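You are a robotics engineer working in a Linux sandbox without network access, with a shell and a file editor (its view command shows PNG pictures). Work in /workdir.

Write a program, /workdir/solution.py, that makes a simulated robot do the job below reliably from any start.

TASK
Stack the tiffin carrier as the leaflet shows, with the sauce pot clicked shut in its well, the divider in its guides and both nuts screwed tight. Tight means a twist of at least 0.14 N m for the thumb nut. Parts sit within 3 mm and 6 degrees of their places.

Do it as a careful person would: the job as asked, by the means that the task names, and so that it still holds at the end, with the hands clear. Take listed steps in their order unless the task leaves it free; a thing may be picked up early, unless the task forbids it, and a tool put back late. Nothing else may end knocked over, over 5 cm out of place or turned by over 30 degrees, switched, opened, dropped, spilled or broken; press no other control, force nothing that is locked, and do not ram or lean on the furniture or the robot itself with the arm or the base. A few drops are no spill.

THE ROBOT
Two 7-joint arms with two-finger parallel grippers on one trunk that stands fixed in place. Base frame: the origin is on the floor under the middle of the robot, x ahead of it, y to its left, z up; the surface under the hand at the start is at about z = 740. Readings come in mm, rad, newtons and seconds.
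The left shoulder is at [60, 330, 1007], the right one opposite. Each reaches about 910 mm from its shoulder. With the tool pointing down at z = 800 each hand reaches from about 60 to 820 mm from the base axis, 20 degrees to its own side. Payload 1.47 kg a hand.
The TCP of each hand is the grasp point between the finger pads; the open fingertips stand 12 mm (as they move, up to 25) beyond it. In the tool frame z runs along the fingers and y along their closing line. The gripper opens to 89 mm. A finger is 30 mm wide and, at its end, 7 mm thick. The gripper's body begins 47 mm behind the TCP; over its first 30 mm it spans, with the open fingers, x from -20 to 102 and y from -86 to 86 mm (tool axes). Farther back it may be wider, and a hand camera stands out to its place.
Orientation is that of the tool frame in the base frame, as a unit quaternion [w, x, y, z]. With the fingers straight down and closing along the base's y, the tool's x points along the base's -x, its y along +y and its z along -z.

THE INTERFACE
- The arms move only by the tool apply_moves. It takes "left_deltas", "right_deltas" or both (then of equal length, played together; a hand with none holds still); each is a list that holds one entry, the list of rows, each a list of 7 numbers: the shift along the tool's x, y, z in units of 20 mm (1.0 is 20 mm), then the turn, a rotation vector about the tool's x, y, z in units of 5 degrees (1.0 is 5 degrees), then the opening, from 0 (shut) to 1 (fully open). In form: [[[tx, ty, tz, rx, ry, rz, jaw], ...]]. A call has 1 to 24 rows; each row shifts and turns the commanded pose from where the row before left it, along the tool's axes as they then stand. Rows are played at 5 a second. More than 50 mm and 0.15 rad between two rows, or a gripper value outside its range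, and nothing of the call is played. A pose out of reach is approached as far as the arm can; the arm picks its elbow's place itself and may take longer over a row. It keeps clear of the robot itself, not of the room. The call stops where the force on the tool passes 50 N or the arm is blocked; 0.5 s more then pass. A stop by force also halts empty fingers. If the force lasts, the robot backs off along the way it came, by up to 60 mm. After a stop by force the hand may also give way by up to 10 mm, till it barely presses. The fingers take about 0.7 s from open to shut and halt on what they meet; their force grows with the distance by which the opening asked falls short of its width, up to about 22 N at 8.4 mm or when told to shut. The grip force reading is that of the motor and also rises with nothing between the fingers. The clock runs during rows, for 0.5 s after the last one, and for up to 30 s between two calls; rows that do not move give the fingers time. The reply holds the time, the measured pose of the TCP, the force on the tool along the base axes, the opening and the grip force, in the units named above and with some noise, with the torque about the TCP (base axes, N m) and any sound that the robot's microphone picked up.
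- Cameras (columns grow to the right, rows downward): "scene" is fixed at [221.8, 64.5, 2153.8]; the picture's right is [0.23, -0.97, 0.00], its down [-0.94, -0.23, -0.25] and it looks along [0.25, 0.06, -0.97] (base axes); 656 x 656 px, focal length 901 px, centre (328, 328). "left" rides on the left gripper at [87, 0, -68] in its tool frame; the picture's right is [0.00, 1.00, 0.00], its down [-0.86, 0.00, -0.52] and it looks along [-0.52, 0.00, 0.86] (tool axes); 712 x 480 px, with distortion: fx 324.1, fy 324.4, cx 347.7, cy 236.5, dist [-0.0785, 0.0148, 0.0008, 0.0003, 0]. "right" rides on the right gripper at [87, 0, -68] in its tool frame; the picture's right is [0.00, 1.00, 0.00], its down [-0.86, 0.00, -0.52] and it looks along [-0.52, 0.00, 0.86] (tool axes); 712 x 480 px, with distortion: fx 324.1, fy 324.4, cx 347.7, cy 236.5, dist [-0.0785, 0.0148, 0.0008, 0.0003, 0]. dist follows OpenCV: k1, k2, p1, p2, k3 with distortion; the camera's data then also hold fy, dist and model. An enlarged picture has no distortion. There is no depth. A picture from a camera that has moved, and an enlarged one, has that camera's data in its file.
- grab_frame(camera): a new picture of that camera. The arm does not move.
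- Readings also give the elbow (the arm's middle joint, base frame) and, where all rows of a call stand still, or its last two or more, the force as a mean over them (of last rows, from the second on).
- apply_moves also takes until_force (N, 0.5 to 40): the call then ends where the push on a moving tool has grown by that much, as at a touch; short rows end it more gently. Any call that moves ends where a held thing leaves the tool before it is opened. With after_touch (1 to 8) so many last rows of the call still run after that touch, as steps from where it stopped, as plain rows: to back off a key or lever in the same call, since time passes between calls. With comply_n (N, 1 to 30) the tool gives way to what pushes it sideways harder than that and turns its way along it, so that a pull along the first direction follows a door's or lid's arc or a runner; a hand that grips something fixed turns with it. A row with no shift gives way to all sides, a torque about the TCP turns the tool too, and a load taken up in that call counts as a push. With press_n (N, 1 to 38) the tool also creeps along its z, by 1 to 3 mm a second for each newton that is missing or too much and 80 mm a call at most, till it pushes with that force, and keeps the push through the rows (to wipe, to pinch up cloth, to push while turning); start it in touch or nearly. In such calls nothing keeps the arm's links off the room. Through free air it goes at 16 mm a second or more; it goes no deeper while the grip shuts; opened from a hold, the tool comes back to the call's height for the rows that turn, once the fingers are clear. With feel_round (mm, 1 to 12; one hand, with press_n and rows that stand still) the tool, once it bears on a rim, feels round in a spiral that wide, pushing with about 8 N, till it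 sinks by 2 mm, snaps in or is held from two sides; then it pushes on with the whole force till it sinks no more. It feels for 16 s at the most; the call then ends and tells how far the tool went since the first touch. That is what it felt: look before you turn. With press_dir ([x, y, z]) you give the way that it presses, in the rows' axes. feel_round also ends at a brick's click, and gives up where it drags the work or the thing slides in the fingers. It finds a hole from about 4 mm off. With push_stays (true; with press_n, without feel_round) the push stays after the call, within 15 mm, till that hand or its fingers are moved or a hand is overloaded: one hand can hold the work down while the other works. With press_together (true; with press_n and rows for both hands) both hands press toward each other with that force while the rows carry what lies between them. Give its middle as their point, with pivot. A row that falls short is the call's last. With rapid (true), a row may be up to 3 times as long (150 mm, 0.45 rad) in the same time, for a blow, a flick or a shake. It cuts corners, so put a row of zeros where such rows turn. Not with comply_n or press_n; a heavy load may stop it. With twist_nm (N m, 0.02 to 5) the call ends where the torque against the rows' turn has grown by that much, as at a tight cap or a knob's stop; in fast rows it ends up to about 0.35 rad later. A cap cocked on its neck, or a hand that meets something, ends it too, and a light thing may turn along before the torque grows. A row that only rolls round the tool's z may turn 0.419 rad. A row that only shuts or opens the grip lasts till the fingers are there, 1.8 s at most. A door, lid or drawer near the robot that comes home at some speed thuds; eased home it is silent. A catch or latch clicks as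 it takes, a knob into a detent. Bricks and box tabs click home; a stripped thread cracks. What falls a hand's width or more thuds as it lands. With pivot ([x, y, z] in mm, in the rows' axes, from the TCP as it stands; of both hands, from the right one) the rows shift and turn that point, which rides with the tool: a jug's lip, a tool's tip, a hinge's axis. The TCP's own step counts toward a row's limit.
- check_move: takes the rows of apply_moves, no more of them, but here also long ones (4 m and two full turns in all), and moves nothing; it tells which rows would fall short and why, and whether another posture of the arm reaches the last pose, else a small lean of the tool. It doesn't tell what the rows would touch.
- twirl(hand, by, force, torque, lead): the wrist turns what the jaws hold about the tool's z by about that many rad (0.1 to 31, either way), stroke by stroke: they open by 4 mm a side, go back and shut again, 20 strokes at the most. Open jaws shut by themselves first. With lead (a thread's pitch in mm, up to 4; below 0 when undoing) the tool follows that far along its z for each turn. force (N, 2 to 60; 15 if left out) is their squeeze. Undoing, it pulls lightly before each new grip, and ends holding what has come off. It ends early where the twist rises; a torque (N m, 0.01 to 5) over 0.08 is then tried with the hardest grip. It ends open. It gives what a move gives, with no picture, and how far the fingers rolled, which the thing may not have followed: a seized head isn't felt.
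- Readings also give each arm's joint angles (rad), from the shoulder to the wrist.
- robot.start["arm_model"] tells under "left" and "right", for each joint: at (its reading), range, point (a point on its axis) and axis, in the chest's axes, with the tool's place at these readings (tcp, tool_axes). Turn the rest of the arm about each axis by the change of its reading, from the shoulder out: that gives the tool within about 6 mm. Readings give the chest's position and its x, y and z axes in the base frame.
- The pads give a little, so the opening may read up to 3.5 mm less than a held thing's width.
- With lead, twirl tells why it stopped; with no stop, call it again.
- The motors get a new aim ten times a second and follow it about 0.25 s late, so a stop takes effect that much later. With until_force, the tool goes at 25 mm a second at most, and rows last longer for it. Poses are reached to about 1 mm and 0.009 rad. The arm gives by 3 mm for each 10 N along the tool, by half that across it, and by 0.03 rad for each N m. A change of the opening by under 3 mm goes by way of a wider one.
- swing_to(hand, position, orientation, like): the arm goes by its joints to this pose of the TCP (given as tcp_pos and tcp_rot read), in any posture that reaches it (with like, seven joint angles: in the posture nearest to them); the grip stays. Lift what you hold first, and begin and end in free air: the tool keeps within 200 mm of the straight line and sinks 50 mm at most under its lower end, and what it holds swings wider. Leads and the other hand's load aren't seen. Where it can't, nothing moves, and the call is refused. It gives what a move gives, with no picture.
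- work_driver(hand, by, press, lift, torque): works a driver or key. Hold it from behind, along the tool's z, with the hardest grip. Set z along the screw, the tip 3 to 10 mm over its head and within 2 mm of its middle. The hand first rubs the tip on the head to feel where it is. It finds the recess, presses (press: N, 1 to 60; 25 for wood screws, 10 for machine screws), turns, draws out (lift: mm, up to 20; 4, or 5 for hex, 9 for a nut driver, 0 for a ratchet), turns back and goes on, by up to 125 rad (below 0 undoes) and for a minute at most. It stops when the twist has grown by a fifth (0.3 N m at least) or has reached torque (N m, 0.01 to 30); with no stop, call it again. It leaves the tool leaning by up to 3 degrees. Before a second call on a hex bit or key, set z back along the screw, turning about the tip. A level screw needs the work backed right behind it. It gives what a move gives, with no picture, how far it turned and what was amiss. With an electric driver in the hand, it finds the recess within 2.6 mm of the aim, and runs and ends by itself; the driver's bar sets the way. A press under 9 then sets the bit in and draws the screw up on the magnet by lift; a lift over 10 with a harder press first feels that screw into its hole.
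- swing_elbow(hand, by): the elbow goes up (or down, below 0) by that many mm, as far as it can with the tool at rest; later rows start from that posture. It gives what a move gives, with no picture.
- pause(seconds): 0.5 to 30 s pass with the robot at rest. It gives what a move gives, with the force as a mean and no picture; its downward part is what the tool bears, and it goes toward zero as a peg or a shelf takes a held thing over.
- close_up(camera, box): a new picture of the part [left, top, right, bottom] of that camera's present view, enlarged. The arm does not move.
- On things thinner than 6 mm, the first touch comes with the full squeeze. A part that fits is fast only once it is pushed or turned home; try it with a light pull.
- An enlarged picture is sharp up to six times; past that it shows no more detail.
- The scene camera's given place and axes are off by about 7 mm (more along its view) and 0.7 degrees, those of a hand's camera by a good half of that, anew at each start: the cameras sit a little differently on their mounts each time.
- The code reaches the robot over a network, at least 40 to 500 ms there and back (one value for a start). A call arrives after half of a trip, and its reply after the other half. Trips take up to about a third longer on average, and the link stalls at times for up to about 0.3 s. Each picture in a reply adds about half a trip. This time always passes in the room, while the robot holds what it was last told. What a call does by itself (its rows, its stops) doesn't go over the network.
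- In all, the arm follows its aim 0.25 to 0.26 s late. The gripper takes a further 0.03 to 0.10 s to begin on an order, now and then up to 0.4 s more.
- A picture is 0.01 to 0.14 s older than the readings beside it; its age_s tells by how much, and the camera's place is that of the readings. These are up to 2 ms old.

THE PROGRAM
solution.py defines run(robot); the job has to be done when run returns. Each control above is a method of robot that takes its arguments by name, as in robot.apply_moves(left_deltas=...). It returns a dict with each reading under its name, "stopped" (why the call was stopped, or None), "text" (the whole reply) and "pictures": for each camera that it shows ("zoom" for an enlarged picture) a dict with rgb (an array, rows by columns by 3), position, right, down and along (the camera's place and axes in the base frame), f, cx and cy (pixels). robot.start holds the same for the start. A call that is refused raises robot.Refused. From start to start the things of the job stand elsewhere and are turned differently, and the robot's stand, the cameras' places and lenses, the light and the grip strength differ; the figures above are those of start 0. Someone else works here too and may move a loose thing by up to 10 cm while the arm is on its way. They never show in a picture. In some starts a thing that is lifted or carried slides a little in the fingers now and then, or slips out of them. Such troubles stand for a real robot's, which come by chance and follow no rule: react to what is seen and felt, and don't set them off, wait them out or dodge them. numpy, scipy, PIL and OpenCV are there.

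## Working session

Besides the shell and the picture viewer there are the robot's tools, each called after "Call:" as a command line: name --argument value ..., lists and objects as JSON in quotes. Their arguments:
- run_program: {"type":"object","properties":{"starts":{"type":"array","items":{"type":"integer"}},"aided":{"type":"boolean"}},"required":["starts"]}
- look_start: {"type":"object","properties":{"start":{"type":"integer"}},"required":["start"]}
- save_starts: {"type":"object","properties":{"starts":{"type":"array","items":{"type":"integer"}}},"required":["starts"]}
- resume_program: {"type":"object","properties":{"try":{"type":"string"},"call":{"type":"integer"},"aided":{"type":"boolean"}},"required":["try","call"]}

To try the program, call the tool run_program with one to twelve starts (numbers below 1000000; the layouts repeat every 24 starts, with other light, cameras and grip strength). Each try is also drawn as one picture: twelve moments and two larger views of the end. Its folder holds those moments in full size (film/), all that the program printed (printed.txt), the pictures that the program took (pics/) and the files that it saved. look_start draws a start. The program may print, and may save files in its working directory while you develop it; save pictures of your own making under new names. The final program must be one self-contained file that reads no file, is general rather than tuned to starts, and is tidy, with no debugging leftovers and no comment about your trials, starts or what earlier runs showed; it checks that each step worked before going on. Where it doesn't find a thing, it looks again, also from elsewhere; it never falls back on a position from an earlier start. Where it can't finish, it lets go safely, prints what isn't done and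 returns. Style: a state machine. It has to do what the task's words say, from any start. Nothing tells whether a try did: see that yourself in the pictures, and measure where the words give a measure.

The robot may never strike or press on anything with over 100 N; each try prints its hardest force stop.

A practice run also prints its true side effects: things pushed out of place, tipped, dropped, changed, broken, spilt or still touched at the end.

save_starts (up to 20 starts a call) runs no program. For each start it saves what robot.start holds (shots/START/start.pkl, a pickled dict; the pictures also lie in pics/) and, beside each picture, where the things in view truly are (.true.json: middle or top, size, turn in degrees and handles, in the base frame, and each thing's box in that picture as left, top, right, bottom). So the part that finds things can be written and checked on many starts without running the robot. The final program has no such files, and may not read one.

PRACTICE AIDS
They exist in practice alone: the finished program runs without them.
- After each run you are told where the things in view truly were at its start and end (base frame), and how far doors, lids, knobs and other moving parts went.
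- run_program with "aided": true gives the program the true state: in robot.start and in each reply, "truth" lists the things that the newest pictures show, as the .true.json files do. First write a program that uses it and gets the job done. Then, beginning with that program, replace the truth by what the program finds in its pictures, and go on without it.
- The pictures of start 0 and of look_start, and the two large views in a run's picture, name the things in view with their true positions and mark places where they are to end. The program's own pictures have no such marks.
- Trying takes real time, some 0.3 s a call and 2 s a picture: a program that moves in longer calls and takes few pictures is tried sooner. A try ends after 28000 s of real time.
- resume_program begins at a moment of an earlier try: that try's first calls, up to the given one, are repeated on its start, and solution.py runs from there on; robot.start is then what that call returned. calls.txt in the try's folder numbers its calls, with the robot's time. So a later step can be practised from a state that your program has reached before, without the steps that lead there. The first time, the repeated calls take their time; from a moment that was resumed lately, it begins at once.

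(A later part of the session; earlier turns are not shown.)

```bash
cd /workdir; cat src/g_job.py
```

```text
# ------------------------------------------------------------------------------- state machine

STATIONS = [np.array([x, y, TABLE_Z])
            for x, y in ((620, 330), (520, 60), (700, -85), (740, 180), (400, 330), (400, -60))]
TRIES_PER_STEP = 9
STROKES_PER_TRY = 30
HALF_STROKE = 1.2
# Twists in N m: where a nut begins to bear, what it is tightened to, and the least that will do.
TWIST_SNUG, TWIST_AIM, TWIST_LEAST = 0.15, 0.23, 0.17


class State(Enum):
    SURVEY = auto()
    CALIBRATE = auto()
    FIND_CARRIER = auto()
    FIND_PART = auto()
    PICK = auto()
    SET_DOWN = auto()
    ALIGN = auto()
    ENTER = auto()
    SEAT = auto()
    SCREW = auto()
    TIGHTEN = auto()
    CHECK = auto()
    RETAKE = auto()
    RECOVER = auto()
    GIVE_UP = auto()
    FINISH = auto()
    DONE = auto()


class Job:
    """The state machine. Each state is a method that returns the next state."""

    def __init__(self, robot):
        self.room = Room()
        self.readings = Readings(robot.start)
        self.left, self.right = (Arm(robot, side, self.readings, self.room) for side in ('left', 'right'))
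        self.arm = self.left
        self.sighted = {}
        self.stacked = []
        self.failed = []
        self.frame = self.place = self.pick = self.spot = self.mouth = self.seat = self.released = None
        self.troubles = 0
        self.state = State.SURVEY

    @property
    def step(self):
        return STEPS[len(self.stacked)]

    def run(self):
        while self.state is not State.DONE:
            try:
                self.state = getattr(self, 'state_' + self.state.name.lower())()
            except Trouble as trouble:
                print(f'{self.state.name}: {trouble}')
                self.state = self.after(trouble)
        for step in STEPS[len(self.stacked):]:
            print(f'Not done: the {step.kind.name}')

    def after(self, trouble):
        """The state to go on with when the present one has run into trouble."""
        self.troubles += 1
        if self.state in (State.PICK, State.SET_DOWN):
            self.failed.append((self.place if self.state is State.PICK else self.spot) @ self.pick.on_part)
        if self.state in (State.GIVE_UP, State.FINISH):
            return State(self.state.value + 1)
        return State.GIVE_UP if self.troubles >= TRIES_PER_STEP else trouble.remedy or State.RECOVER

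    def step_done(self, place):
        self.stacked.append((self.step.kind, place))
        self.set_frame(self.frame)
        self.troubles, self.failed = 0, []

    def use(self, arm):
        if arm is not self.arm:
            self.arm.park()
            self.arm = arm

    # ---- looking

    def look_down(self, point, distance=380):
        for view in self.arm.looks(point, distance):
            self.room.note([view], (point, 0.6 * distance))
            return view
        raise Trouble(f'the hand cannot look at {np.round(point)}')

    def measure(self, kind, guess, slack, edges=None, screens=(), any_way=False):
        """The exact pose of a part near `guess`, or None if it isn't there; with `any_way` it may have tipped over."""
        camera = self.arm.camera
        view = self.arm.past_load(camera.of(edges or kind.edges, guess, slack + 4))
        view.screens = screens
        place, agreement = fit_level(view, kind, guess, slack, edges)
        rough = place
        if not camera.calibrated:
            rough, rough_agreement = fit_roughly(view, kind, place, slack)
            agreement = max(agreement, rough_agreement)
        # From above, a tin has much the outline of the bare frame.
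        if kind is FRAME and not self.stacked and clarity(view, lambda eye: post_edges(eye, 70), rough) < 0.75:
            return None
        if any_way and kind in TIPPED and agreement < 0.85:
            fits = [(place, agreement), *fit_tipped(view, kind)]
            place, agreement = max(fits, key=lambda entry: entry[1] * clarity(view, kind.edges, entry[0]))
        return place if agreement > 0.55 else None

    def sight(self, view, kind):
        """Rough poses of what may be this part, where the hand can have a closer look."""
        roughs = spot_carrier(view, self.stacked) if kind is FRAME and self.stacked else spot(view, kind)
        return [rough for rough in roughs if (kind is FRAME or self.room.is_open_table(rough[:3, 3]))
                and next(self.arm.viewpoints(rough[:3, 3]), None) is not None]

    def identify(self, tin):
        """Which tin stands at this pose. They differ by their outsides, which show only from aslant."""
        for view in itertools.islice(self.arm.looks(tin[:3, 3], leans=ASLANT), 3):
            kind = tin_colour(view, tin)
            if kind is not None:
                return kind
        return None

    def locate(self, kind, edges=None):
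        """Look where a part was last seen, then all over the table; return its pose and the view."""
        others = []
        for point in [*self.sighted[kind], *STATIONS]:
            view = self.look_down(point)
            for rough in sorted(self.sight(view, kind), key=lambda place: np.linalg.norm(place[:3, 3] - point)):
                if any(np.linalg.norm(rough[:3, 3] - other) < 30 for other in others):
                    continue
                if np.linalg.norm(rough[:3, 3] - point) > 40:
                    point, view = rough[:3, 3], self.look_down(rough[:3, 3])
                place = self.measure(kind, rough, 10, edges, any_way=True)
                if place is None:
                    continue
                found = self.identify(place) if kind in TINS else kind
                if found is not None:
                    self.note_sighting(found, place[:3, 3])
                if found is kind:
                    return place, view
                others.append(place[:3, 3])
                self.forget_sighting(kind, place[:3, 3])
        raise Trouble(f'the {kind.name} is nowhere to be seen')

    def forget_sighting(self, kind, point):
        self.sighted[kind] = [other for other in self.sighted[kind] if np.linalg.norm(other - point) > 30]

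    def note_sighting(self, kind, point):
        self.forget_sighting(kind, point)
        self.sighted[kind].insert(0, point)

    # ---- the carrier

    def place_of(self, kind):
        return next(place for other, place in self.stacked if other is kind)

    @property
    def top_tin(self):
        return [place for kind, place in self.stacked if kind in TINS][-1]

    @property
    def screens(self):
        """The posts and the wall of the top tin, which may hide some of a part."""
        posts = [(*moved(self.frame, [x, 0, 0])[:2], POST_RADIUS + 1, TABLE_Z + POST_TOP + 1)
                 for x in (-POST_X, POST_X)]
        if not self.stacked:
            return posts
        return [*posts, (*self.top_tin[:2, 3], TIN_INSIDE - 1, self.top_tin[2, 3] + TIN_HEIGHT + 1)]

    def set_frame(self, frame):
        """Take over a new pose of the frame; what is stacked on it has moved along."""
        if self.stacked:
            frame = level_pose(frame[:3, 3], yaw_of(self.frame) + wrap(yaw_of(frame) - yaw_of(self.frame), np.pi))
            self.stacked = [(kind, frame @ inverse(self.frame) @ place) for kind, place in self.stacked]
        self.frame = frame
        self.sighted[FRAME] = [frame[:3, 3]]
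        self.room.set_carrier(frame, self.stacked)

    def posts(self, eye):
        """The edges of the posts that bear no nut, where they stand out of the stack."""
        tops = [place[2, 3] - TABLE_Z + (BAR_TOP if kind is HANDLE else TIN_HEIGHT + 4)
                for kind, place in self.stacked if kind in (*TINS, HANDLE)]
        bare = [step.x for step in STEPS[len(self.stacked):] if step.kind is NUT]
        return post_edges(eye, max([28, *tops]) + 2, bare)

    def carrier_edges(self, eye):
        """The edges that show best from above: the top rim, and the ears or the handle's bar."""
        if not self.stacked:
            return frame_edges(eye)
        kinds, z = [kind for kind, _ in self.stacked], self.top_tin[2, 3] - TABLE_Z
        rim = arc(56, LID_Z + 6, 'cream', 70) if LID in kinds else arc(TIN_INSIDE, z + TIN_HEIGHT, 'cream', 80)
        size = (42, 81, 12, HANDLE_Z + BAR_TOP) if HANDLE in kinds else (61, 80, 11, z + EAR_TOP)
        return [rim, *lug(-1, *size, holed=False), *lug(1, *size, holed=False)]

    def guide(self):
        """The model and the pose of the thing that leads this step's part to its seat."""
        step = self.step
        if step.guide is not FRAME:
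            return step.guide.edges, self.place_of(step.guide)
        if step.kind is NUT:
            return (lambda eye: post_edges(eye, NUT_Z + 2, [step.x])), self.frame
        return self.posts, self.frame

    # ---- the part in the fingers

    def take_hold(self, kind, place):
        """Measure how the fingers hold a part while it still stands on the table."""
        view = self.arm.camera.of(kind.edges, place, 8)
        place, agreement = fit_level(view, kind, place, 4)
        if agreement < 0.45:
            raise Trouble(f'the {kind.name} does not sit in the fingers as planned')
        hold = inverse(view.tool) @ place
        self.arm.load = Load(kind, hold, read_hold(view, kind, hold, 1)[0], self.arm.width)

    def check_hold(self):
        """Look whether the part has slid in the fingers, and take that over; returns whether it shows.

        The camera sees the divider edge on, which tells too little.
        """
        arm, load = self.arm, self.arm.load
        arm.rest()
        arm.expect_load()
        if load.kind is DIVIDER:
            return True
        view = arm.camera.of(load.kind.edges, arm.tool @ load.seen, 10)
        view.screens = self.screens
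        seen, agreement = follow_hold(view, load.kind, load.seen)
        if seen is not load.seen:
            load.hold, load.seen = seen @ inverse(load.seen) @ load.hold, seen
        return agreement > 0.45

    def ease_down(self, place, height, leeway, force):
        """Lower the part slowly to a height over a place, and rub it free where it catches.

        Returns whether it has come within `leeway` of that height.
        """
        for radius in (1.5, 2.5, 2.5, None):
            self.arm.lower(self.over(place, height), 1, force, comply_n=2)
            if self.height_over(place) < height + leeway:
                return True
            if radius:
                self.arm.rub(radius, 2)
        return False

    def let_go(self, spare):
        arm = self.arm
        arm.grip(arm.load.width + spare)
        self.released, arm.load = arm.load, None
        arm.glide(arm.aim @ pose((0, 0, -45)), step=12)

    def choose_spot(self):
        """Choose where the part is to be set down; returns whether there is such a spot."""
        kind = self.step.kind
        self.spot = self.place if kind is DIVIDER else free_place(self.pick, self.left, kind, self.place, self.failed)
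        return self.spot is not None

    def set_down(self, spot):
        arm, kind = self.arm, self.arm.load.kind
        arm.travel(self.over(spot, 60))
        self.check_hold()
        early = arm.lower(self.over(spot, 22 if kind is DIVIDER else 8), 5, 5)
        # A part that has slid far down in the fingers stands on the table already at that touch.
        if (not early or self.check_hold()) and not self.ease_down(spot, -5, 14, 2.5):
            raise Trouble(f'something stands where the {kind.name} is to be set down')
        self.note_sighting(kind, spot[:3, 3])
        self.let_go(2 * self.pick.grip.margin)

    def withdraw(self):
        """Take the hand up and away: with its load if it still has one, else open."""
        arm = self.arm
        arm.rest()
        if not arm.holds_load:
            arm.load = None
            arm.grip(max(arm.opening, arm.width + RELEASE))
        elif arm.tool[2, 3] < CRUISE_Z - 40:
            arm.lower(raised(arm.tool, min(CRUISE_Z - 40 - arm.tool[2, 3], 150)), 5, 10, comply_n=2)
        arm.rise()

    def over(self, place, height):
        """The tool's pose that holds its load so high over a place."""
        return raised(place, height) @ inverse(self.arm.load.hold)

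    def height_over(self, place):
        return (self.arm.tool @ self.arm.load.hold)[2, 3] - place[2, 3]

    def find_nut(self, height, slack):
        """The pose of the nut under the open fingers, expected so high over its seat."""
        guess = raised(self.seat, height)
        view = self.arm.camera.of(nut_edges, guess, slack + 8)
        nut, agreement = fit([view], nut_edges, guess, freedom(np.eye(3), (slack, slack, 5)))
        if agreement < 0.6:
            raise Trouble('the nut is not seen on its post', None if self.state is State.RETAKE else State.RETAKE)
        self.seat = shifted(self.seat, (nut - guess)[:3, 3] * [1, 1, 0])
        return nut

    def free_nut(self, height):
        """Open the fingers just off the nut, expected so high over its seat; returns its pose."""
        self.arm.grip(self.released.width + 6)
        return self.find_nut(max(height, 0), 3)

    # ---- states

    def state_survey(self):
        self.room.find_wall(self.left.camera.view(self.left.camera.shot))
        self.right.park()
        self.left.park()
        views = [self.look_down(point, 400) for point in STATIONS[:3]]
        self.room.find_leaflet(views)
        self.room.note(views)
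        for kind in {FRAME, *(step.kind for step in STEPS)}:
            roughs = [(view, rough) for view in views for rough in self.sight(view, kind)]
            if kind in TINS:
                roughs = [(view, rough) for view, rough in roughs if tin_colour(view, rough)] or roughs
            self.sighted[kind] = likeliest([rough[:3, 3] for _, rough in roughs])
        self.set_frame(self.locate(FRAME)[0])
        return State.CALIBRATE

    def state_calibrate(self):
        for arm, kind in ((self.left, GREEN_TIN), (self.right, PINK_TIN)):
            if not arm.camera.calibrated:
                self.use(self.left)
                tin = self.locate(kind)[0]
                self.use(arm)
                arm.calibrate_camera(tin)
        return State.FIND_CARRIER

    def state_find_carrier(self):
        self.use(self.left)
        self.set_frame(self.locate(FRAME, self.carrier_edges)[0])
        return State.FIND_PART if self.arm.load is None else State.ALIGN

    def state_find_part(self):
        self.use(self.left)
        kind = self.step.kind
        self.place, view = self.locate(kind)
        if view.share(moved(self.frame, ring(50, 0)), 'table') > 0.3:
            raise Trouble('the carrier has been moved')
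        self.room.clear(kind, self.place, view)
        for self.pick in picks(self.left, self.right, kind, self.place, self.failed):
            if not self.pick.relayed:
                return State.PICK
            if self.choose_spot():
                self.room.clear(kind, self.place, self.look_down(self.spot[:3, 3]))
                if self.choose_spot():
                    return State.PICK
        raise Trouble(f'the {kind.name} is out of reach')

    def state_pick(self):
        arm, pick, kind = self.pick.arm, self.pick, self.step.kind
        self.use(arm)
        arm.grip(pick.opening)
        arm.travel(pick.hover(self.place))
        place = self.measure(kind, self.place, 4)
        if place is None:
            raise Trouble(f'the {kind.name} is no longer where it was')
        self.place, tool = place, place @ pick.on_part
        arm.glide(tool @ pose((0, 0, -35)), step=15)
        if arm.lower(tool, 5, 6) or not alike(arm.tool, tool, 6, 4 * DEG):
            raise Trouble(f'the fingers met something beside the {kind.name}')
        arm.grip(0)
        if not -4 < arm.width - pick.grip.width < 2 + 30 * tilt_of(pick.tip) or arm.width < 1:
            raise Trouble(f'the fingers closed to {arm.width} mm on the {kind.name}')
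        self.take_hold(kind, place @ pick.tip)
        self.forget_sighting(kind, place[:3, 3])
        arm.glide(shifted(arm.aim, 25 * (place @ pick.tip @ inverse(place))[:3, 2]), step=8)
        return State.SET_DOWN if pick.relayed else State.ALIGN

    def state_set_down(self):
        self.set_down(self.spot)
        return State.FIND_PART

    def state_align(self):
        arm, step = self.arm, self.step
        edges, guide = self.guide()
        seat = best_seat(arm, step, guide)
        first, *others = lookouts(arm, over_posts(seat, arm.load), edges, guide)
        arm.travel(first)
        if not self.check_hold():
            raise Trouble(f'the {step.kind.name} hangs askew in the fingers')
        views = [arm.past_load(arm.camera.of(edges, guide, 8))]
        for tool in others:
            arm.glide(tool)
            views.append(arm.past_load(arm.camera.of(edges, guide, 8)))
        freedoms = freedom(np.eye(3), (3, 3, 0)) if step.kind is NUT else on_table(step.guide, 3)
        guide, agreement = fit(views, edges, guide, freedoms)
        if agreement < 0.4:
            raise Trouble(f'the {step.guide.name} is not where it was', State.FIND_CARRIER)
        if step.guide is FRAME:
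            self.set_frame(guide)
        self.mouth = min(seats(step, guide), key=lambda other: abs(wrap(yaw_of(other) - yaw_of(seat))))
        self.seat = self.mouth
        if step.nests:
            below, agreement = fit(views, tin_edges, self.place_of(step.nests), on_table(step.nests, 2))
            offset = (below[:3, 3] - self.mouth[:3, 3]) * [1, 1, 0]
            if agreement > 0.5:
                self.seat = shifted(self.mouth, offset / max(1, np.linalg.norm(offset)))
        arm.glide(over_posts(self.mouth, arm.load))
        return State.ENTER

    def state_enter(self):
        """Bring the part into its guide and down to a little over its seat."""
        arm, step = self.arm, self.step
        arm.glide(self.over(self.mouth, min(step.entry + 25, POST_TOP + 14 - step.z)),
                  self.over(self.mouth, step.entry + 8), step=15)
        self.check_hold()
        if step.entry < 12:
            return State.SEAT
        arm.glide(self.over(self.mouth, step.entry + 4), step=4)
        entered = self.ease_down(self.mouth, step.entry - 7, 4, step.push)
        self.check_hold()
        highest = self.height_over(self.mouth) + step.kind.radius * tilt_of(arm.tool @ arm.load.hold)
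        if not entered or highest > step.entry - 2:
            raise Trouble(f'the {step.kind.name} does not find its way in')
        lowest, leeway = (THREAD_RUN - 4, 7) if step.kind is NUT else (8, step.leeway)
        if not self.ease_down(self.mouth, lowest, leeway, step.push):
            raise Trouble(f'the {step.kind.name} sticks on its way down')
        return State.SCREW if step.kind is NUT else State.SEAT

    def state_seat(self):
        """Push the part home, and let go of it only when it is there."""
        arm, step = self.arm, self.step
        snaps = self.readings.snaps
        for radius in (None, 1.5, None, 2.5):
            if radius:
                arm.rub(radius, 2)
            else:
                arm.lower(self.over(self.seat, max(self.height_over(self.seat), 6)), 1, 3)
            arm.lower(self.over(self.seat, -6 - step.push / 2), 1, step.push)
            self.check_hold()
            if self.readings.snaps > snaps or -3 - step.leeway < self.height_over(self.seat) < step.leeway:
                self.let_go(RELEASE)
                return State.CHECK
        raise Trouble(f'the {step.kind.name} does not come to rest on its seat')

    def state_screw(self):
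        """Turn the nut down its thread, stroke by stroke, till it bears on the handle's bar.

        Short strokes keep the elbow in, and a small opening keeps the fingers off the handle.
        """
        arm = self.arm
        height, middle, jams = self.height_over(self.seat), arm.aim, 0
        self.released, arm.load = arm.load, None
        for _ in range(STROKES_PER_TRY):
            stiff = arm.roll(middle, HALF_STROKE, 0.14, twist_nm=TWIST_SNUG)
            jammed = stiff and height > 2
            if jammed:
                arm.roll(middle, -HALF_STROKE, 0.14)
            nut = self.free_nut(height - 0.3)
            height, jams = nut[2, 3] - self.seat[2, 3], jams + jammed
            if jams > 3:
                raise Trouble('the nut jams on its thread', State.RETAKE)
            sunk = (arm.tool @ self.released.hold)[2, 3] - nut[2, 3]
            if sunk > 1:
                arm.glide(raised(arm.aim, -sunk))
            arm.roll(middle, -HALF_STROKE, 0.4)
            arm.grip(0)
            if abs(arm.width - self.released.width) > 3:
                raise Trouble('the fingers have missed the nut', State.RETAKE)
            if stiff and not jammed:
                return State.TIGHTEN
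        raise Trouble('the nut does not come down its thread', State.RETAKE)

    def state_tighten(self):
        """Turn the nut on in small steps, feeling the twist after each, so that the carrier stays put."""
        arm, start, twist = self.arm, self.arm.aim, 0.0
        for angle in np.arange(1, 17) * 0.08:
            arm.roll(start, angle, 0.05)
            twist = max(twist, arm.twist())
            if twist > TWIST_AIM:
                break
        nut = self.free_nut(0)
        if twist < TWIST_LEAST:
            raise Trouble(f'the nut has taken a twist of only {twist:.2f} N m', State.RETAKE)
        arm.glide(arm.aim @ pose((0, 0, -45)), step=12)
        self.step_done(nut)
        return State.FIND_CARRIER if len(self.stacked) < len(STEPS) else State.FINISH

    def state_check(self):
        """Look whether the part sits in its seat now that the fingers are off it."""
        arm, kind = self.arm, self.step.kind
        arm.glide(raised(arm.tool, 25), step=15)
        elsewhere = itertools.islice(arm.looks(self.seat[:3, 3], 300), 2)
        while True:
            place = self.measure(kind, self.seat, 3, screens=self.screens)
            if place is not None and np.linalg.norm(place[:3, 3] - self.seat[:3, 3]) < 2.5:
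                self.step_done(place)
                return State.FIND_PART
            if next(elsewhere, None) is None:
                raise Trouble(f'the {kind.name} does not sit in its seat', State.RETAKE)

    def state_retake(self):
        """Take a part again that has not come to rest in its seat."""
        arm, load, is_nut = self.arm, self.released, self.step.kind is NUT
        arm.grip(load.width + RELEASE)
        arm.travel(raised(self.seat, 35) @ inverse(load.hold))
        place = self.find_nut(THREAD_RUN / 2, 10) if is_nut else self.seat
        arm.lower(place @ inverse(load.hold), 3, 4)
        arm.grip(0)
        arm.load = load
        self.check_hold()
        return State.SCREW if is_nut else State.SEAT

    def state_recover(self):
        """Get the hand free, so that the step can begin anew."""
        self.withdraw()
        load = self.arm.load
        if self.frame is None:
            return State.SURVEY
        if load is None:
            return State.FIND_CARRIER if self.right.camera.calibrated else State.CALIBRATE
        if not self.pick.relayed and self.troubles % 2 and self.check_hold():
            return State.FIND_CARRIER
        if not self.choose_spot():
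            raise Trouble(f'there is no free spot to set the {load.kind.name} down')
        return State.SET_DOWN

    def state_give_up(self):
        """Put what the hand holds back where it was taken from."""
        self.withdraw()
        if self.arm.load is not None:
            self.set_down(self.place)
        return State.FINISH

    def state_finish(self):
        arm = self.arm
        if arm.holds_load:
            arm.lower(raised(arm.tool, TABLE_Z - arm.tool[2, 3]), 5, 3)
            self.let_go(RELEASE)
        arm.load = None
        arm.park()
        return State.DONE


def run(robot):
    Job(robot).run()
```

```bash
cd /workdir; cat src/a_base.py src/b_parts.py
```

```text
"""Stack the tiffin carrier in the leaflet's order and screw its two nuts tight.

Lengths are in mm and angles in rad. A pose is a 4 x 4 matrix. A part's own frame has its origin
in the middle of its underside, z up, and x along its ears or its length.
"""
import contextlib
import itertools
from dataclasses import dataclass
from enum import Enum, auto

import cv2
import numpy as np
from scipy import ndimage
from scipy.spatial.transform import Rotation

TABLE_Z = 740.0
WORK_X = (240.0, 1000.0)
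WORK_Y = (-380.0, 620.0)
X_AXIS, Y_AXIS, Z_AXIS = np.eye(3)
DEG = np.pi / 180


class Trouble(Exception):
    """A step did not go as it should; the message says what was seen or felt.

    `remedy` is the state to go on with, where the usual recovery would not help.
    """

    def __init__(self, message, remedy=None):
        super().__init__(message)
        self.remedy = remedy


class NoWay(Trouble):
    """An arm has found no way to a pose."""


# ------------------------------------------------------------------------------------ geometry

def unit(v):
    return v / np.maximum(np.linalg.norm(v, axis=-1, keepdims=True), 1e-12)


def wrap(angle, period=2 * np.pi):
    return (angle + period / 2) % period - period / 2


def turn(rotvec):
    return cv2.Rodrigues(np.asarray(rotvec, float))[0]


def rotvec_of(rotation):
    return Rotation.from_matrix(rotation[:3, :3]).as_rotvec()


def pose(position=(0, 0, 0), rotation=None):
    matrix = np.eye(4)
    matrix[:3, 3] = position
    if rotation is not None:
        matrix[:3, :3] = rotation
    return matrix


def level_pose(position, yaw=0.0):
    return pose(position, turn(Z_AXIS * yaw))


def inverse(matrix):
    return pose(-matrix[:3, :3].T @ matrix[:3, 3], matrix[:3, :3].T)


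def moved(matrix, points):
    return np.asarray(points) @ matrix[:3, :3].T + matrix[:3, 3]


def shifted(matrix, shift):
    return pose(matrix[:3, 3] + shift, matrix[:3, :3])


def raised(matrix, height):
    return shifted(matrix, Z_AXIS * height)


def yaw_of(matrix):
    return np.arctan2(matrix[1, 0], matrix[0, 0])


def tilt_of(matrix):
    return np.arccos(np.clip(matrix[2, 2], -1, 1))


def lies(place):
    """Whether a part at this pose lies on its side."""
    return tilt_of(place) > 45 * DEG


def between(start, end, share):
    rotation = start[:3, :3] @ turn(share * rotvec_of(inverse(start) @ end))
    return pose(start[:3, 3] + share * (end[:3, 3] - start[:3, 3]), rotation)


def alike(one, other, distance, angle):
    step = inverse(one) @ other
    return np.linalg.norm(step[:3, 3]) < distance and np.linalg.norm(rotvec_of(step)) < angle


def ring(radius, z, count=24, first=0.0, last=2 * np.pi):
    angles = first + (np.arange(count) + 0.5) / count * (last - first)
    return np.stack([radius * np.cos(angles), radius * np.sin(angles), np.full(count, float(z))], 1)


def tool_down(heading, lean=0.0, towards=0.0):
    """Fingers down, camera side at `heading`, the tips leaning out by `lean` at azimuth `towards`."""
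    axis = np.array([np.sin(towards), -np.cos(towards), 0.0])
    return turn(axis * lean) @ turn(Z_AXIS * heading) @ np.diag([1.0, -1.0, -1.0])


def tip_reach(opening):
    """How far the fingertips stand beyond the TCP; they swing on 55 mm links."""
    return np.sqrt(55.0 ** 2 - (opening / 2 - 8.6) ** 2) - 29.7


# --------------------------------------------------------------------------------------- parts

POST_X, POST_RADIUS, POST_TOP = 69.0, 3.0, 184.0
PLATE_TOP = 8.0
TIN_HEIGHT, TIN_INSIDE, TIN_OUTSIDE, EAR_TOP = 45.0, 54.0, 56.3, 40.0
TIN_PITCH, TIN_FLOOR = 41.0, 4.0
HOLE_RADIUS = 4.25
BAR_TOP = 3.5
BOSS_RADIUS, THREAD_RUN = 6.5, 6.7


@dataclass
class Edge:
    """Points on a visible edge, its direction, the way off the part, and the part's colour there."""
    points: np.ndarray
    along: np.ndarray
    outward: np.ndarray
    colour: str


def arc(radius, z, colour, count=40, span=(0.0, 2 * np.pi), x=0.0, hollow=False):
    points = ring(radius, z, count, *span)
    outward = unit(points * [1, 1, 0])
    return Edge(points + X_AXIS * x, np.cross(Z_AXIS, outward), -outward if hollow else outward, colour)


def segment(start, end, outward, colour, count=8):
    start, end = np.array(start, float), np.array(end, float)
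    points = start + (np.arange(count)[:, None] + 0.5) / count * (end - start)
    return Edge(points, np.tile(unit(end - start), (count, 1)),
                np.tile(np.array(outward, float), (count, 1)), colour)


def facing(eye, radius, x=0.0):
    """The span of angles of an upright cylinder's side that the eye sees."""
    middle = np.arctan2(eye[1], eye[0] - x)
    half = np.arccos(min(1.0, radius / max(np.hypot(eye[0] - x, eye[1]), 1e-6)))
    return middle - half, middle + half


def flanks(eye, radius, bottom, top, colour, count, x=0.0):
    sides = [np.array([np.cos(a), np.sin(a), 0.0]) for a in facing(eye, radius, x)]
    return [segment(side * radius + [x, 0, bottom], side * radius + [x, 0, top], side, colour, count)
            for side in sides]


def cylinder(eye, radius, bottom, top, colour):
    first, last = facing(eye, radius)
    edges = [arc(radius, top, colour, 36, (last, first + 2 * np.pi))]
    if last - first > 0.3:
        edges.append(arc(radius, bottom, colour, 24, (first, last)))
    if np.hypot(eye[0], eye[1]) > 0.4 * eye[2] + radius:
        edges += flanks(eye, radius, bottom, top, colour, 4)
    return edges


def from_the_side(eye):
    return eye[2] < 0.6 * np.hypot(eye[0], eye[1])


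def lug(side, start, end, half_width, z, holed=True):
    """A flat steel end that reaches along x, with the post's hole in it."""
    edges = [segment([side * end, 1 - half_width, z], [side * end, half_width - 1, z],
                     X_AXIS * side, 'steel')]
    edges += [segment([side * start, y * half_width, z], [side * (end - 1), y * half_width, z],
                      Y_AXIS * y, 'steel') for y in (-1, 1)]
    if holed:
        edges.append(arc(HOLE_RADIUS, z, 'steel', 18, x=side * POST_X, hollow=True))
    return edges


def post_edges(eye, lowest, places=(-POST_X, POST_X)):
    edges = []
    for x in places:
        edges += flanks(eye, POST_RADIUS, lowest, POST_TOP - 3, 'any', 16, x)
        edges.append(arc(2, POST_TOP, 'any', 16, x=x))
    return edges


def frame_edges(eye):
    edges = [arc(60, 6.7, 'steel', 30, (a + 0.3, a + np.pi - 0.3)) for a in (0, np.pi)]
    for side in (-1, 1):
        edges += lug(side, 62, 81, 13, 6, holed=False)
    return edges + post_edges(eye, 30)


def tin_edges(eye):
    edges = [arc(TIN_INSIDE, TIN_HEIGHT, 'cream', 80)]
    for side in (-1, 1):
        edges += lug(side, 61, 80, 11, EAR_TOP)
    return edges


def pot_edges(eye):
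    return cylinder(eye, 18, 0, 25, 'orange') + [arc(16.5, 25, 'any', 36), arc(18, 25, 'any', 16, facing(eye, 24))]


def stopper_edges(eye):
    return cylinder(eye, 18, 6.3, 14.1, 'blue') + [arc(17.5, 14.6, 'any', 14, facing(eye, 24))]


def nut_edges(eye):
    if from_the_side(eye):
        near = np.add(facing(eye, 12.5), (0.3, -0.3))
        return [*(arc(radius, z, 'any', 12, near) for radius, z in ((12.5, 17), (12.5, 7), (BOSS_RADIUS, 0))),
                *flanks(eye, 12.5, 8, 16, 'gold', 8), *flanks(eye, BOSS_RADIUS, 0.5, 4, 'gold', 6)]
    return cylinder(eye, 12.5, 7, 17, 'gold') + [arc(3.35, 17, 'any', 14),
                                                 arc(12.5, 17, 'any', 14, facing(eye, 18))]


def lid_edges(eye):
    return cylinder(eye, 16.8, 11, 23.7, 'navy') + [arc(56, 6, 'cream', 70)]


def brow(eye, centre, radius, along, half, outward, colour):
    """The outline of a rounded edge that runs `half` mm either way from `centre`."""
    normal = unit(np.cross(along, eye - centre))
    normal *= np.sign(normal @ outward)
    middle = centre + radius * normal
    return segment(middle - half * along, middle + half * along, normal, colour, 12)


def handle_side_edges(eye):
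    edges = []
    for side, z in ((-1, 0), (1, BAR_TOP)):
        y = 5 if side * (eye[2] - 35) < 8 else -5
        edges += [segment([-79, 12, z], [79, 12, z], Z_AXIS * side, 'any', 24),
                  segment([side * 35.5, 9, 7], [side * 35.5, 9, 41], X_AXIS * side, 'any', 14),
                  brow(eye, np.array([0, y, 35 + side * 4]), 4, X_AXIS, 26, Z_AXIS * side, 'wood')]
    return edges


def handle_edges(eye):
    if from_the_side(eye):
        return handle_side_edges(eye)
    edges = []
    for side in (-1, 1):
        hidden_to = side * (eye[0] + (side * 35.5 - eye[0]) * (eye[2] - BAR_TOP) / (eye[2] - 41))
        if hidden_to < 78:
            edges += lug(side, max(42, hidden_to), 81, 12, BAR_TOP, holed=hidden_to < 63)
        z = 39 if side * eye[1] < 9 else 31
        edges.append(brow(eye, np.array([0, side * 5, z]), 4, X_AXIS, 26, Y_AXIS * side, 'wood'))
        if side * eye[0] > 40:
            edges += [segment([side * x, -7, 39], [side * x, 7, 39], -X_AXIS * side, colour, 12)
                      for x, colour in ((32.5, 'steel'), (35.5, 'any'))]
        elif side * eye[0] < -20:
            edges.append(brow(eye, np.array([side * 28.5, 0, 39]), 4, Y_AXIS, 4.5, X_AXIS * side, 'wood'))
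    return edges


def divider_edges(eye):
    """The outline of a plate; its lower edge, which stands in a slot, is left out."""
    edges = []
    for side in (-1, 1):
        if side * eye[1] < 1.5:
            edges.append(segment([-47, side * 1.5, 34], [47, side * 1.5, 34], Y_AXIS * side, 'red', 24))
        else:
            edges += [segment([end * 37, side * 1.5, 0], [end * 47, side * 1.5, 0], -Z_AXIS, 'red', 4)
                      for end in (-1, 1)]
        if side * eye[0] < 49:
            edges.append(segment([side * 49, -1, 33.5], [side * 49, 1, 33.5], X_AXIS * side, 'red', 4))
        else:
            edges.append(segment([side * 49, -1, 0.5], [side * 49, 1, 0.5], X_AXIS * side, 'red', 4))
        for face in (-1, 1):
            end_seen, face_seen = side * eye[0] > 49, face * eye[1] > 1.5
            if end_seen != face_seen:
                edges.append(segment([side * 49, face * 1.5, 3], [side * 49, face * 1.5, 31],
                                     Y_AXIS * face if end_seen else X_AXIS * side, 'red'))
    return edges


@dataclass(frozen=True)
class Grip:
    """How to take a part: its width there, the fingertips' height, and spots as (x, y, heading)."""
    width: float
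    tips: float
    spots: tuple
    margin: float = 9.0

    def tools(self, lean=0.0):
        """The tool's poses in the part's frame, the tips leaning out to the camera's side."""
        for x, y, heading in self.spots:
            rotation = tool_down(heading, lean, heading)
            ahead = np.clip(25 * np.sin(lean), -9, 9) * np.cos(lean)
            tips = [x + ahead * np.cos(heading), y + ahead * np.sin(heading), self.tips + 15 * abs(np.sin(lean))]
            yield pose(tips - rotation[:, 2] * tip_reach(self.width), rotation)


class SideGrip(Grip):
    """A grip on a part that lies with its y up, given in the axes that the part had before it tipped over."""

    def tools(self, lean=0.0):
        return (pose(rotation=turn(-X_AXIS * np.pi / 2)) @ tool for tool in super().tools(lean))


def by_rim(*angles):
    spots = [(54.3 * np.cos(a), 54.3 * np.sin(a), a + side) for a in np.radians([*angles, *np.add(angles, 180)])
             for side in (-np.pi / 2, np.pi / 2)]
    return Grip(4.8, 24.0, tuple(spots))


def all_round(width, tips):
    return Grip(width, tips, tuple((0, 0, heading) for heading in np.arange(24) * 15 * DEG))


def across(width, tips, heading=0.0, y=0.0, grip=Grip):
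    return grip(width, tips, ((0, y, heading), (0, y, heading + np.pi)))


@dataclass(frozen=True)
class Kind:
    """What is known of a part: its look, its bulk as upright cylinders (x, radius, top), its grips."""
    name: str
    colour: str
    edges: object
    bulk: tuple
    grips: tuple = ()
    round: bool = False

    @property
    def radius(self):
        return max(abs(x) + radius for x, radius, _ in self.bulk)

    @property
    def height(self):
        return max(top for _, _, top in self.bulk)

    @property
    def outline(self):
        """Points round the part, with a little to spare."""
        return np.vstack([ring(radius + 3, z, 12) + X_AXIS * x for x, radius, top in self.bulk for z in (0, top)])


TIN_BULK = ((0, 57, 45), (-POST_X, 15, 40), (POST_X, 15, 40))
FRAME = Kind('frame', 'steel', frame_edges, ((0, 60, 8), (-POST_X, 16, 6), (POST_X, 16, 6),
                                             (-POST_X, 3, POST_TOP), (POST_X, 3, POST_TOP)))
GREEN_TIN = Kind('green tin', 'green', tin_edges, TIN_BULK, (by_rim(90),))
YELLOW_TIN = Kind('yellow tin', 'gold', tin_edges, TIN_BULK, (by_rim(62, 118),))
PINK_TIN = Kind('pink tin', 'pink', tin_edges, TIN_BULK, (by_rim(90),))
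POT = Kind('sauce pot', 'orange', pot_edges, ((0, 18, 25),), (all_round(36, 10),), True)
STOPPER = Kind('stopper', 'blue', stopper_edges, ((0, 18, 15),), (all_round(36, 7.3),), True)
DIVIDER = Kind('divider', 'red', divider_edges, tuple((x, 6, 34) for x in range(-44, 45, 11)), (across(3, 17),))
LID = Kind('lid', 'navy', lid_edges, ((0, 56, 6), (0, 17, 24)), (all_round(33.6, 9),), True)
HANDLE = Kind('handle', 'wood', handle_edges,
              tuple((x, 14, 43 if abs(x) < 30 else 4) for x in range(-69, 70, 23)),
              (across(18, 24), across(71, 18, np.pi / 2)))
NUT = Kind('nut', 'gold', nut_edges, ((0, 12.5, 17),), (all_round(25, 7),), True)
TINS = (GREEN_TIN, YELLOW_TIN, PINK_TIN)


@dataclass(frozen=True)
class Tipped:
    """How a part lies that has fallen on its side.

    It is turned about its x by `angle`, its origin is `height` over the table, and its coloured body has
    its middle at z = `middle`. With the grip `righting` it can be stood up; with `grips` it stays lying.
    """
    angle: float
    height: float
    middle: float
    righting: SideGrip
    grips: tuple

    def at(self, point, yaw):
        """The part's pose when its coloured body lies at this point."""
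        lying = pose((0, self.middle, self.height), turn(X_AXIS * self.angle))
        return level_pose([*point[:2], TABLE_Z], yaw) @ lying


TIPPED = {
    HANDLE: Tipped(94.3 * DEG, 12.2, 35.0, SideGrip(71, -7, ((0, -31.6, -np.pi / 2),)),
                   (across(71, -6, np.pi / 2, -32, SideGrip), across(43, -5, 0, -21.5, SideGrip))),
    NUT: Tipped(90 * DEG, 12.5, 8.5, SideGrip(25, -11, ((0, -23.1, -np.pi / 2),)),
                (across(25, -10, np.pi / 2, -12, SideGrip), across(17, -10, 0, -8.5, SideGrip))),
}


@dataclass(frozen=True)
class Step:
    """One step of the leaflet: a part and its seat, in the frame's axes.

    The part is led to its seat by `guide`, which it first meets `entry` mm higher up. A tin's foot
    then has to find the tin that it `nests` in. `push` is the force that seats the part, and
    `leeway` how far over its seat it may then seem to be.
    """
    kind: Kind
    guide: Kind
    z: float
    entry: float
    nests: Kind = None
    x: float = 0.0
    yaw: float = 0.0
    push: float = 3.0
    leeway: float = 2.0


def tin_step(level):
    z = PLATE_TOP + level * TIN_PITCH
    return Step(TINS[level], FRAME, z, POST_TOP - z - EAR_TOP + 2.5, TINS[level - 1] if level else None)


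LID_Z = PLATE_TOP + 3 * TIN_PITCH
HANDLE_Z = LID_Z + 24
NUT_Z = HANDLE_Z + 4.2
STEPS = (
    tin_step(0),
    Step(POT, GREEN_TIN, PLATE_TOP + TIN_FLOOR, 7),
    Step(STOPPER, POT, PLATE_TOP + TIN_FLOOR + 25 - 6.3, 6.3, push=14.0, leeway=1.3),
    tin_step(1),
    Step(DIVIDER, YELLOW_TIN, PLATE_TOP + TIN_PITCH + TIN_FLOOR, 29, yaw=np.pi / 2, leeway=12.0),
    tin_step(2),
    Step(LID, PINK_TIN, LID_Z, 4),
    Step(HANDLE, FRAME, HANDLE_Z, POST_TOP - HANDLE_Z),
    *(Step(NUT, FRAME, NUT_Z, POST_TOP - NUT_Z, x=x, push=5.0) for x in (-POST_X, POST_X)),
)
```

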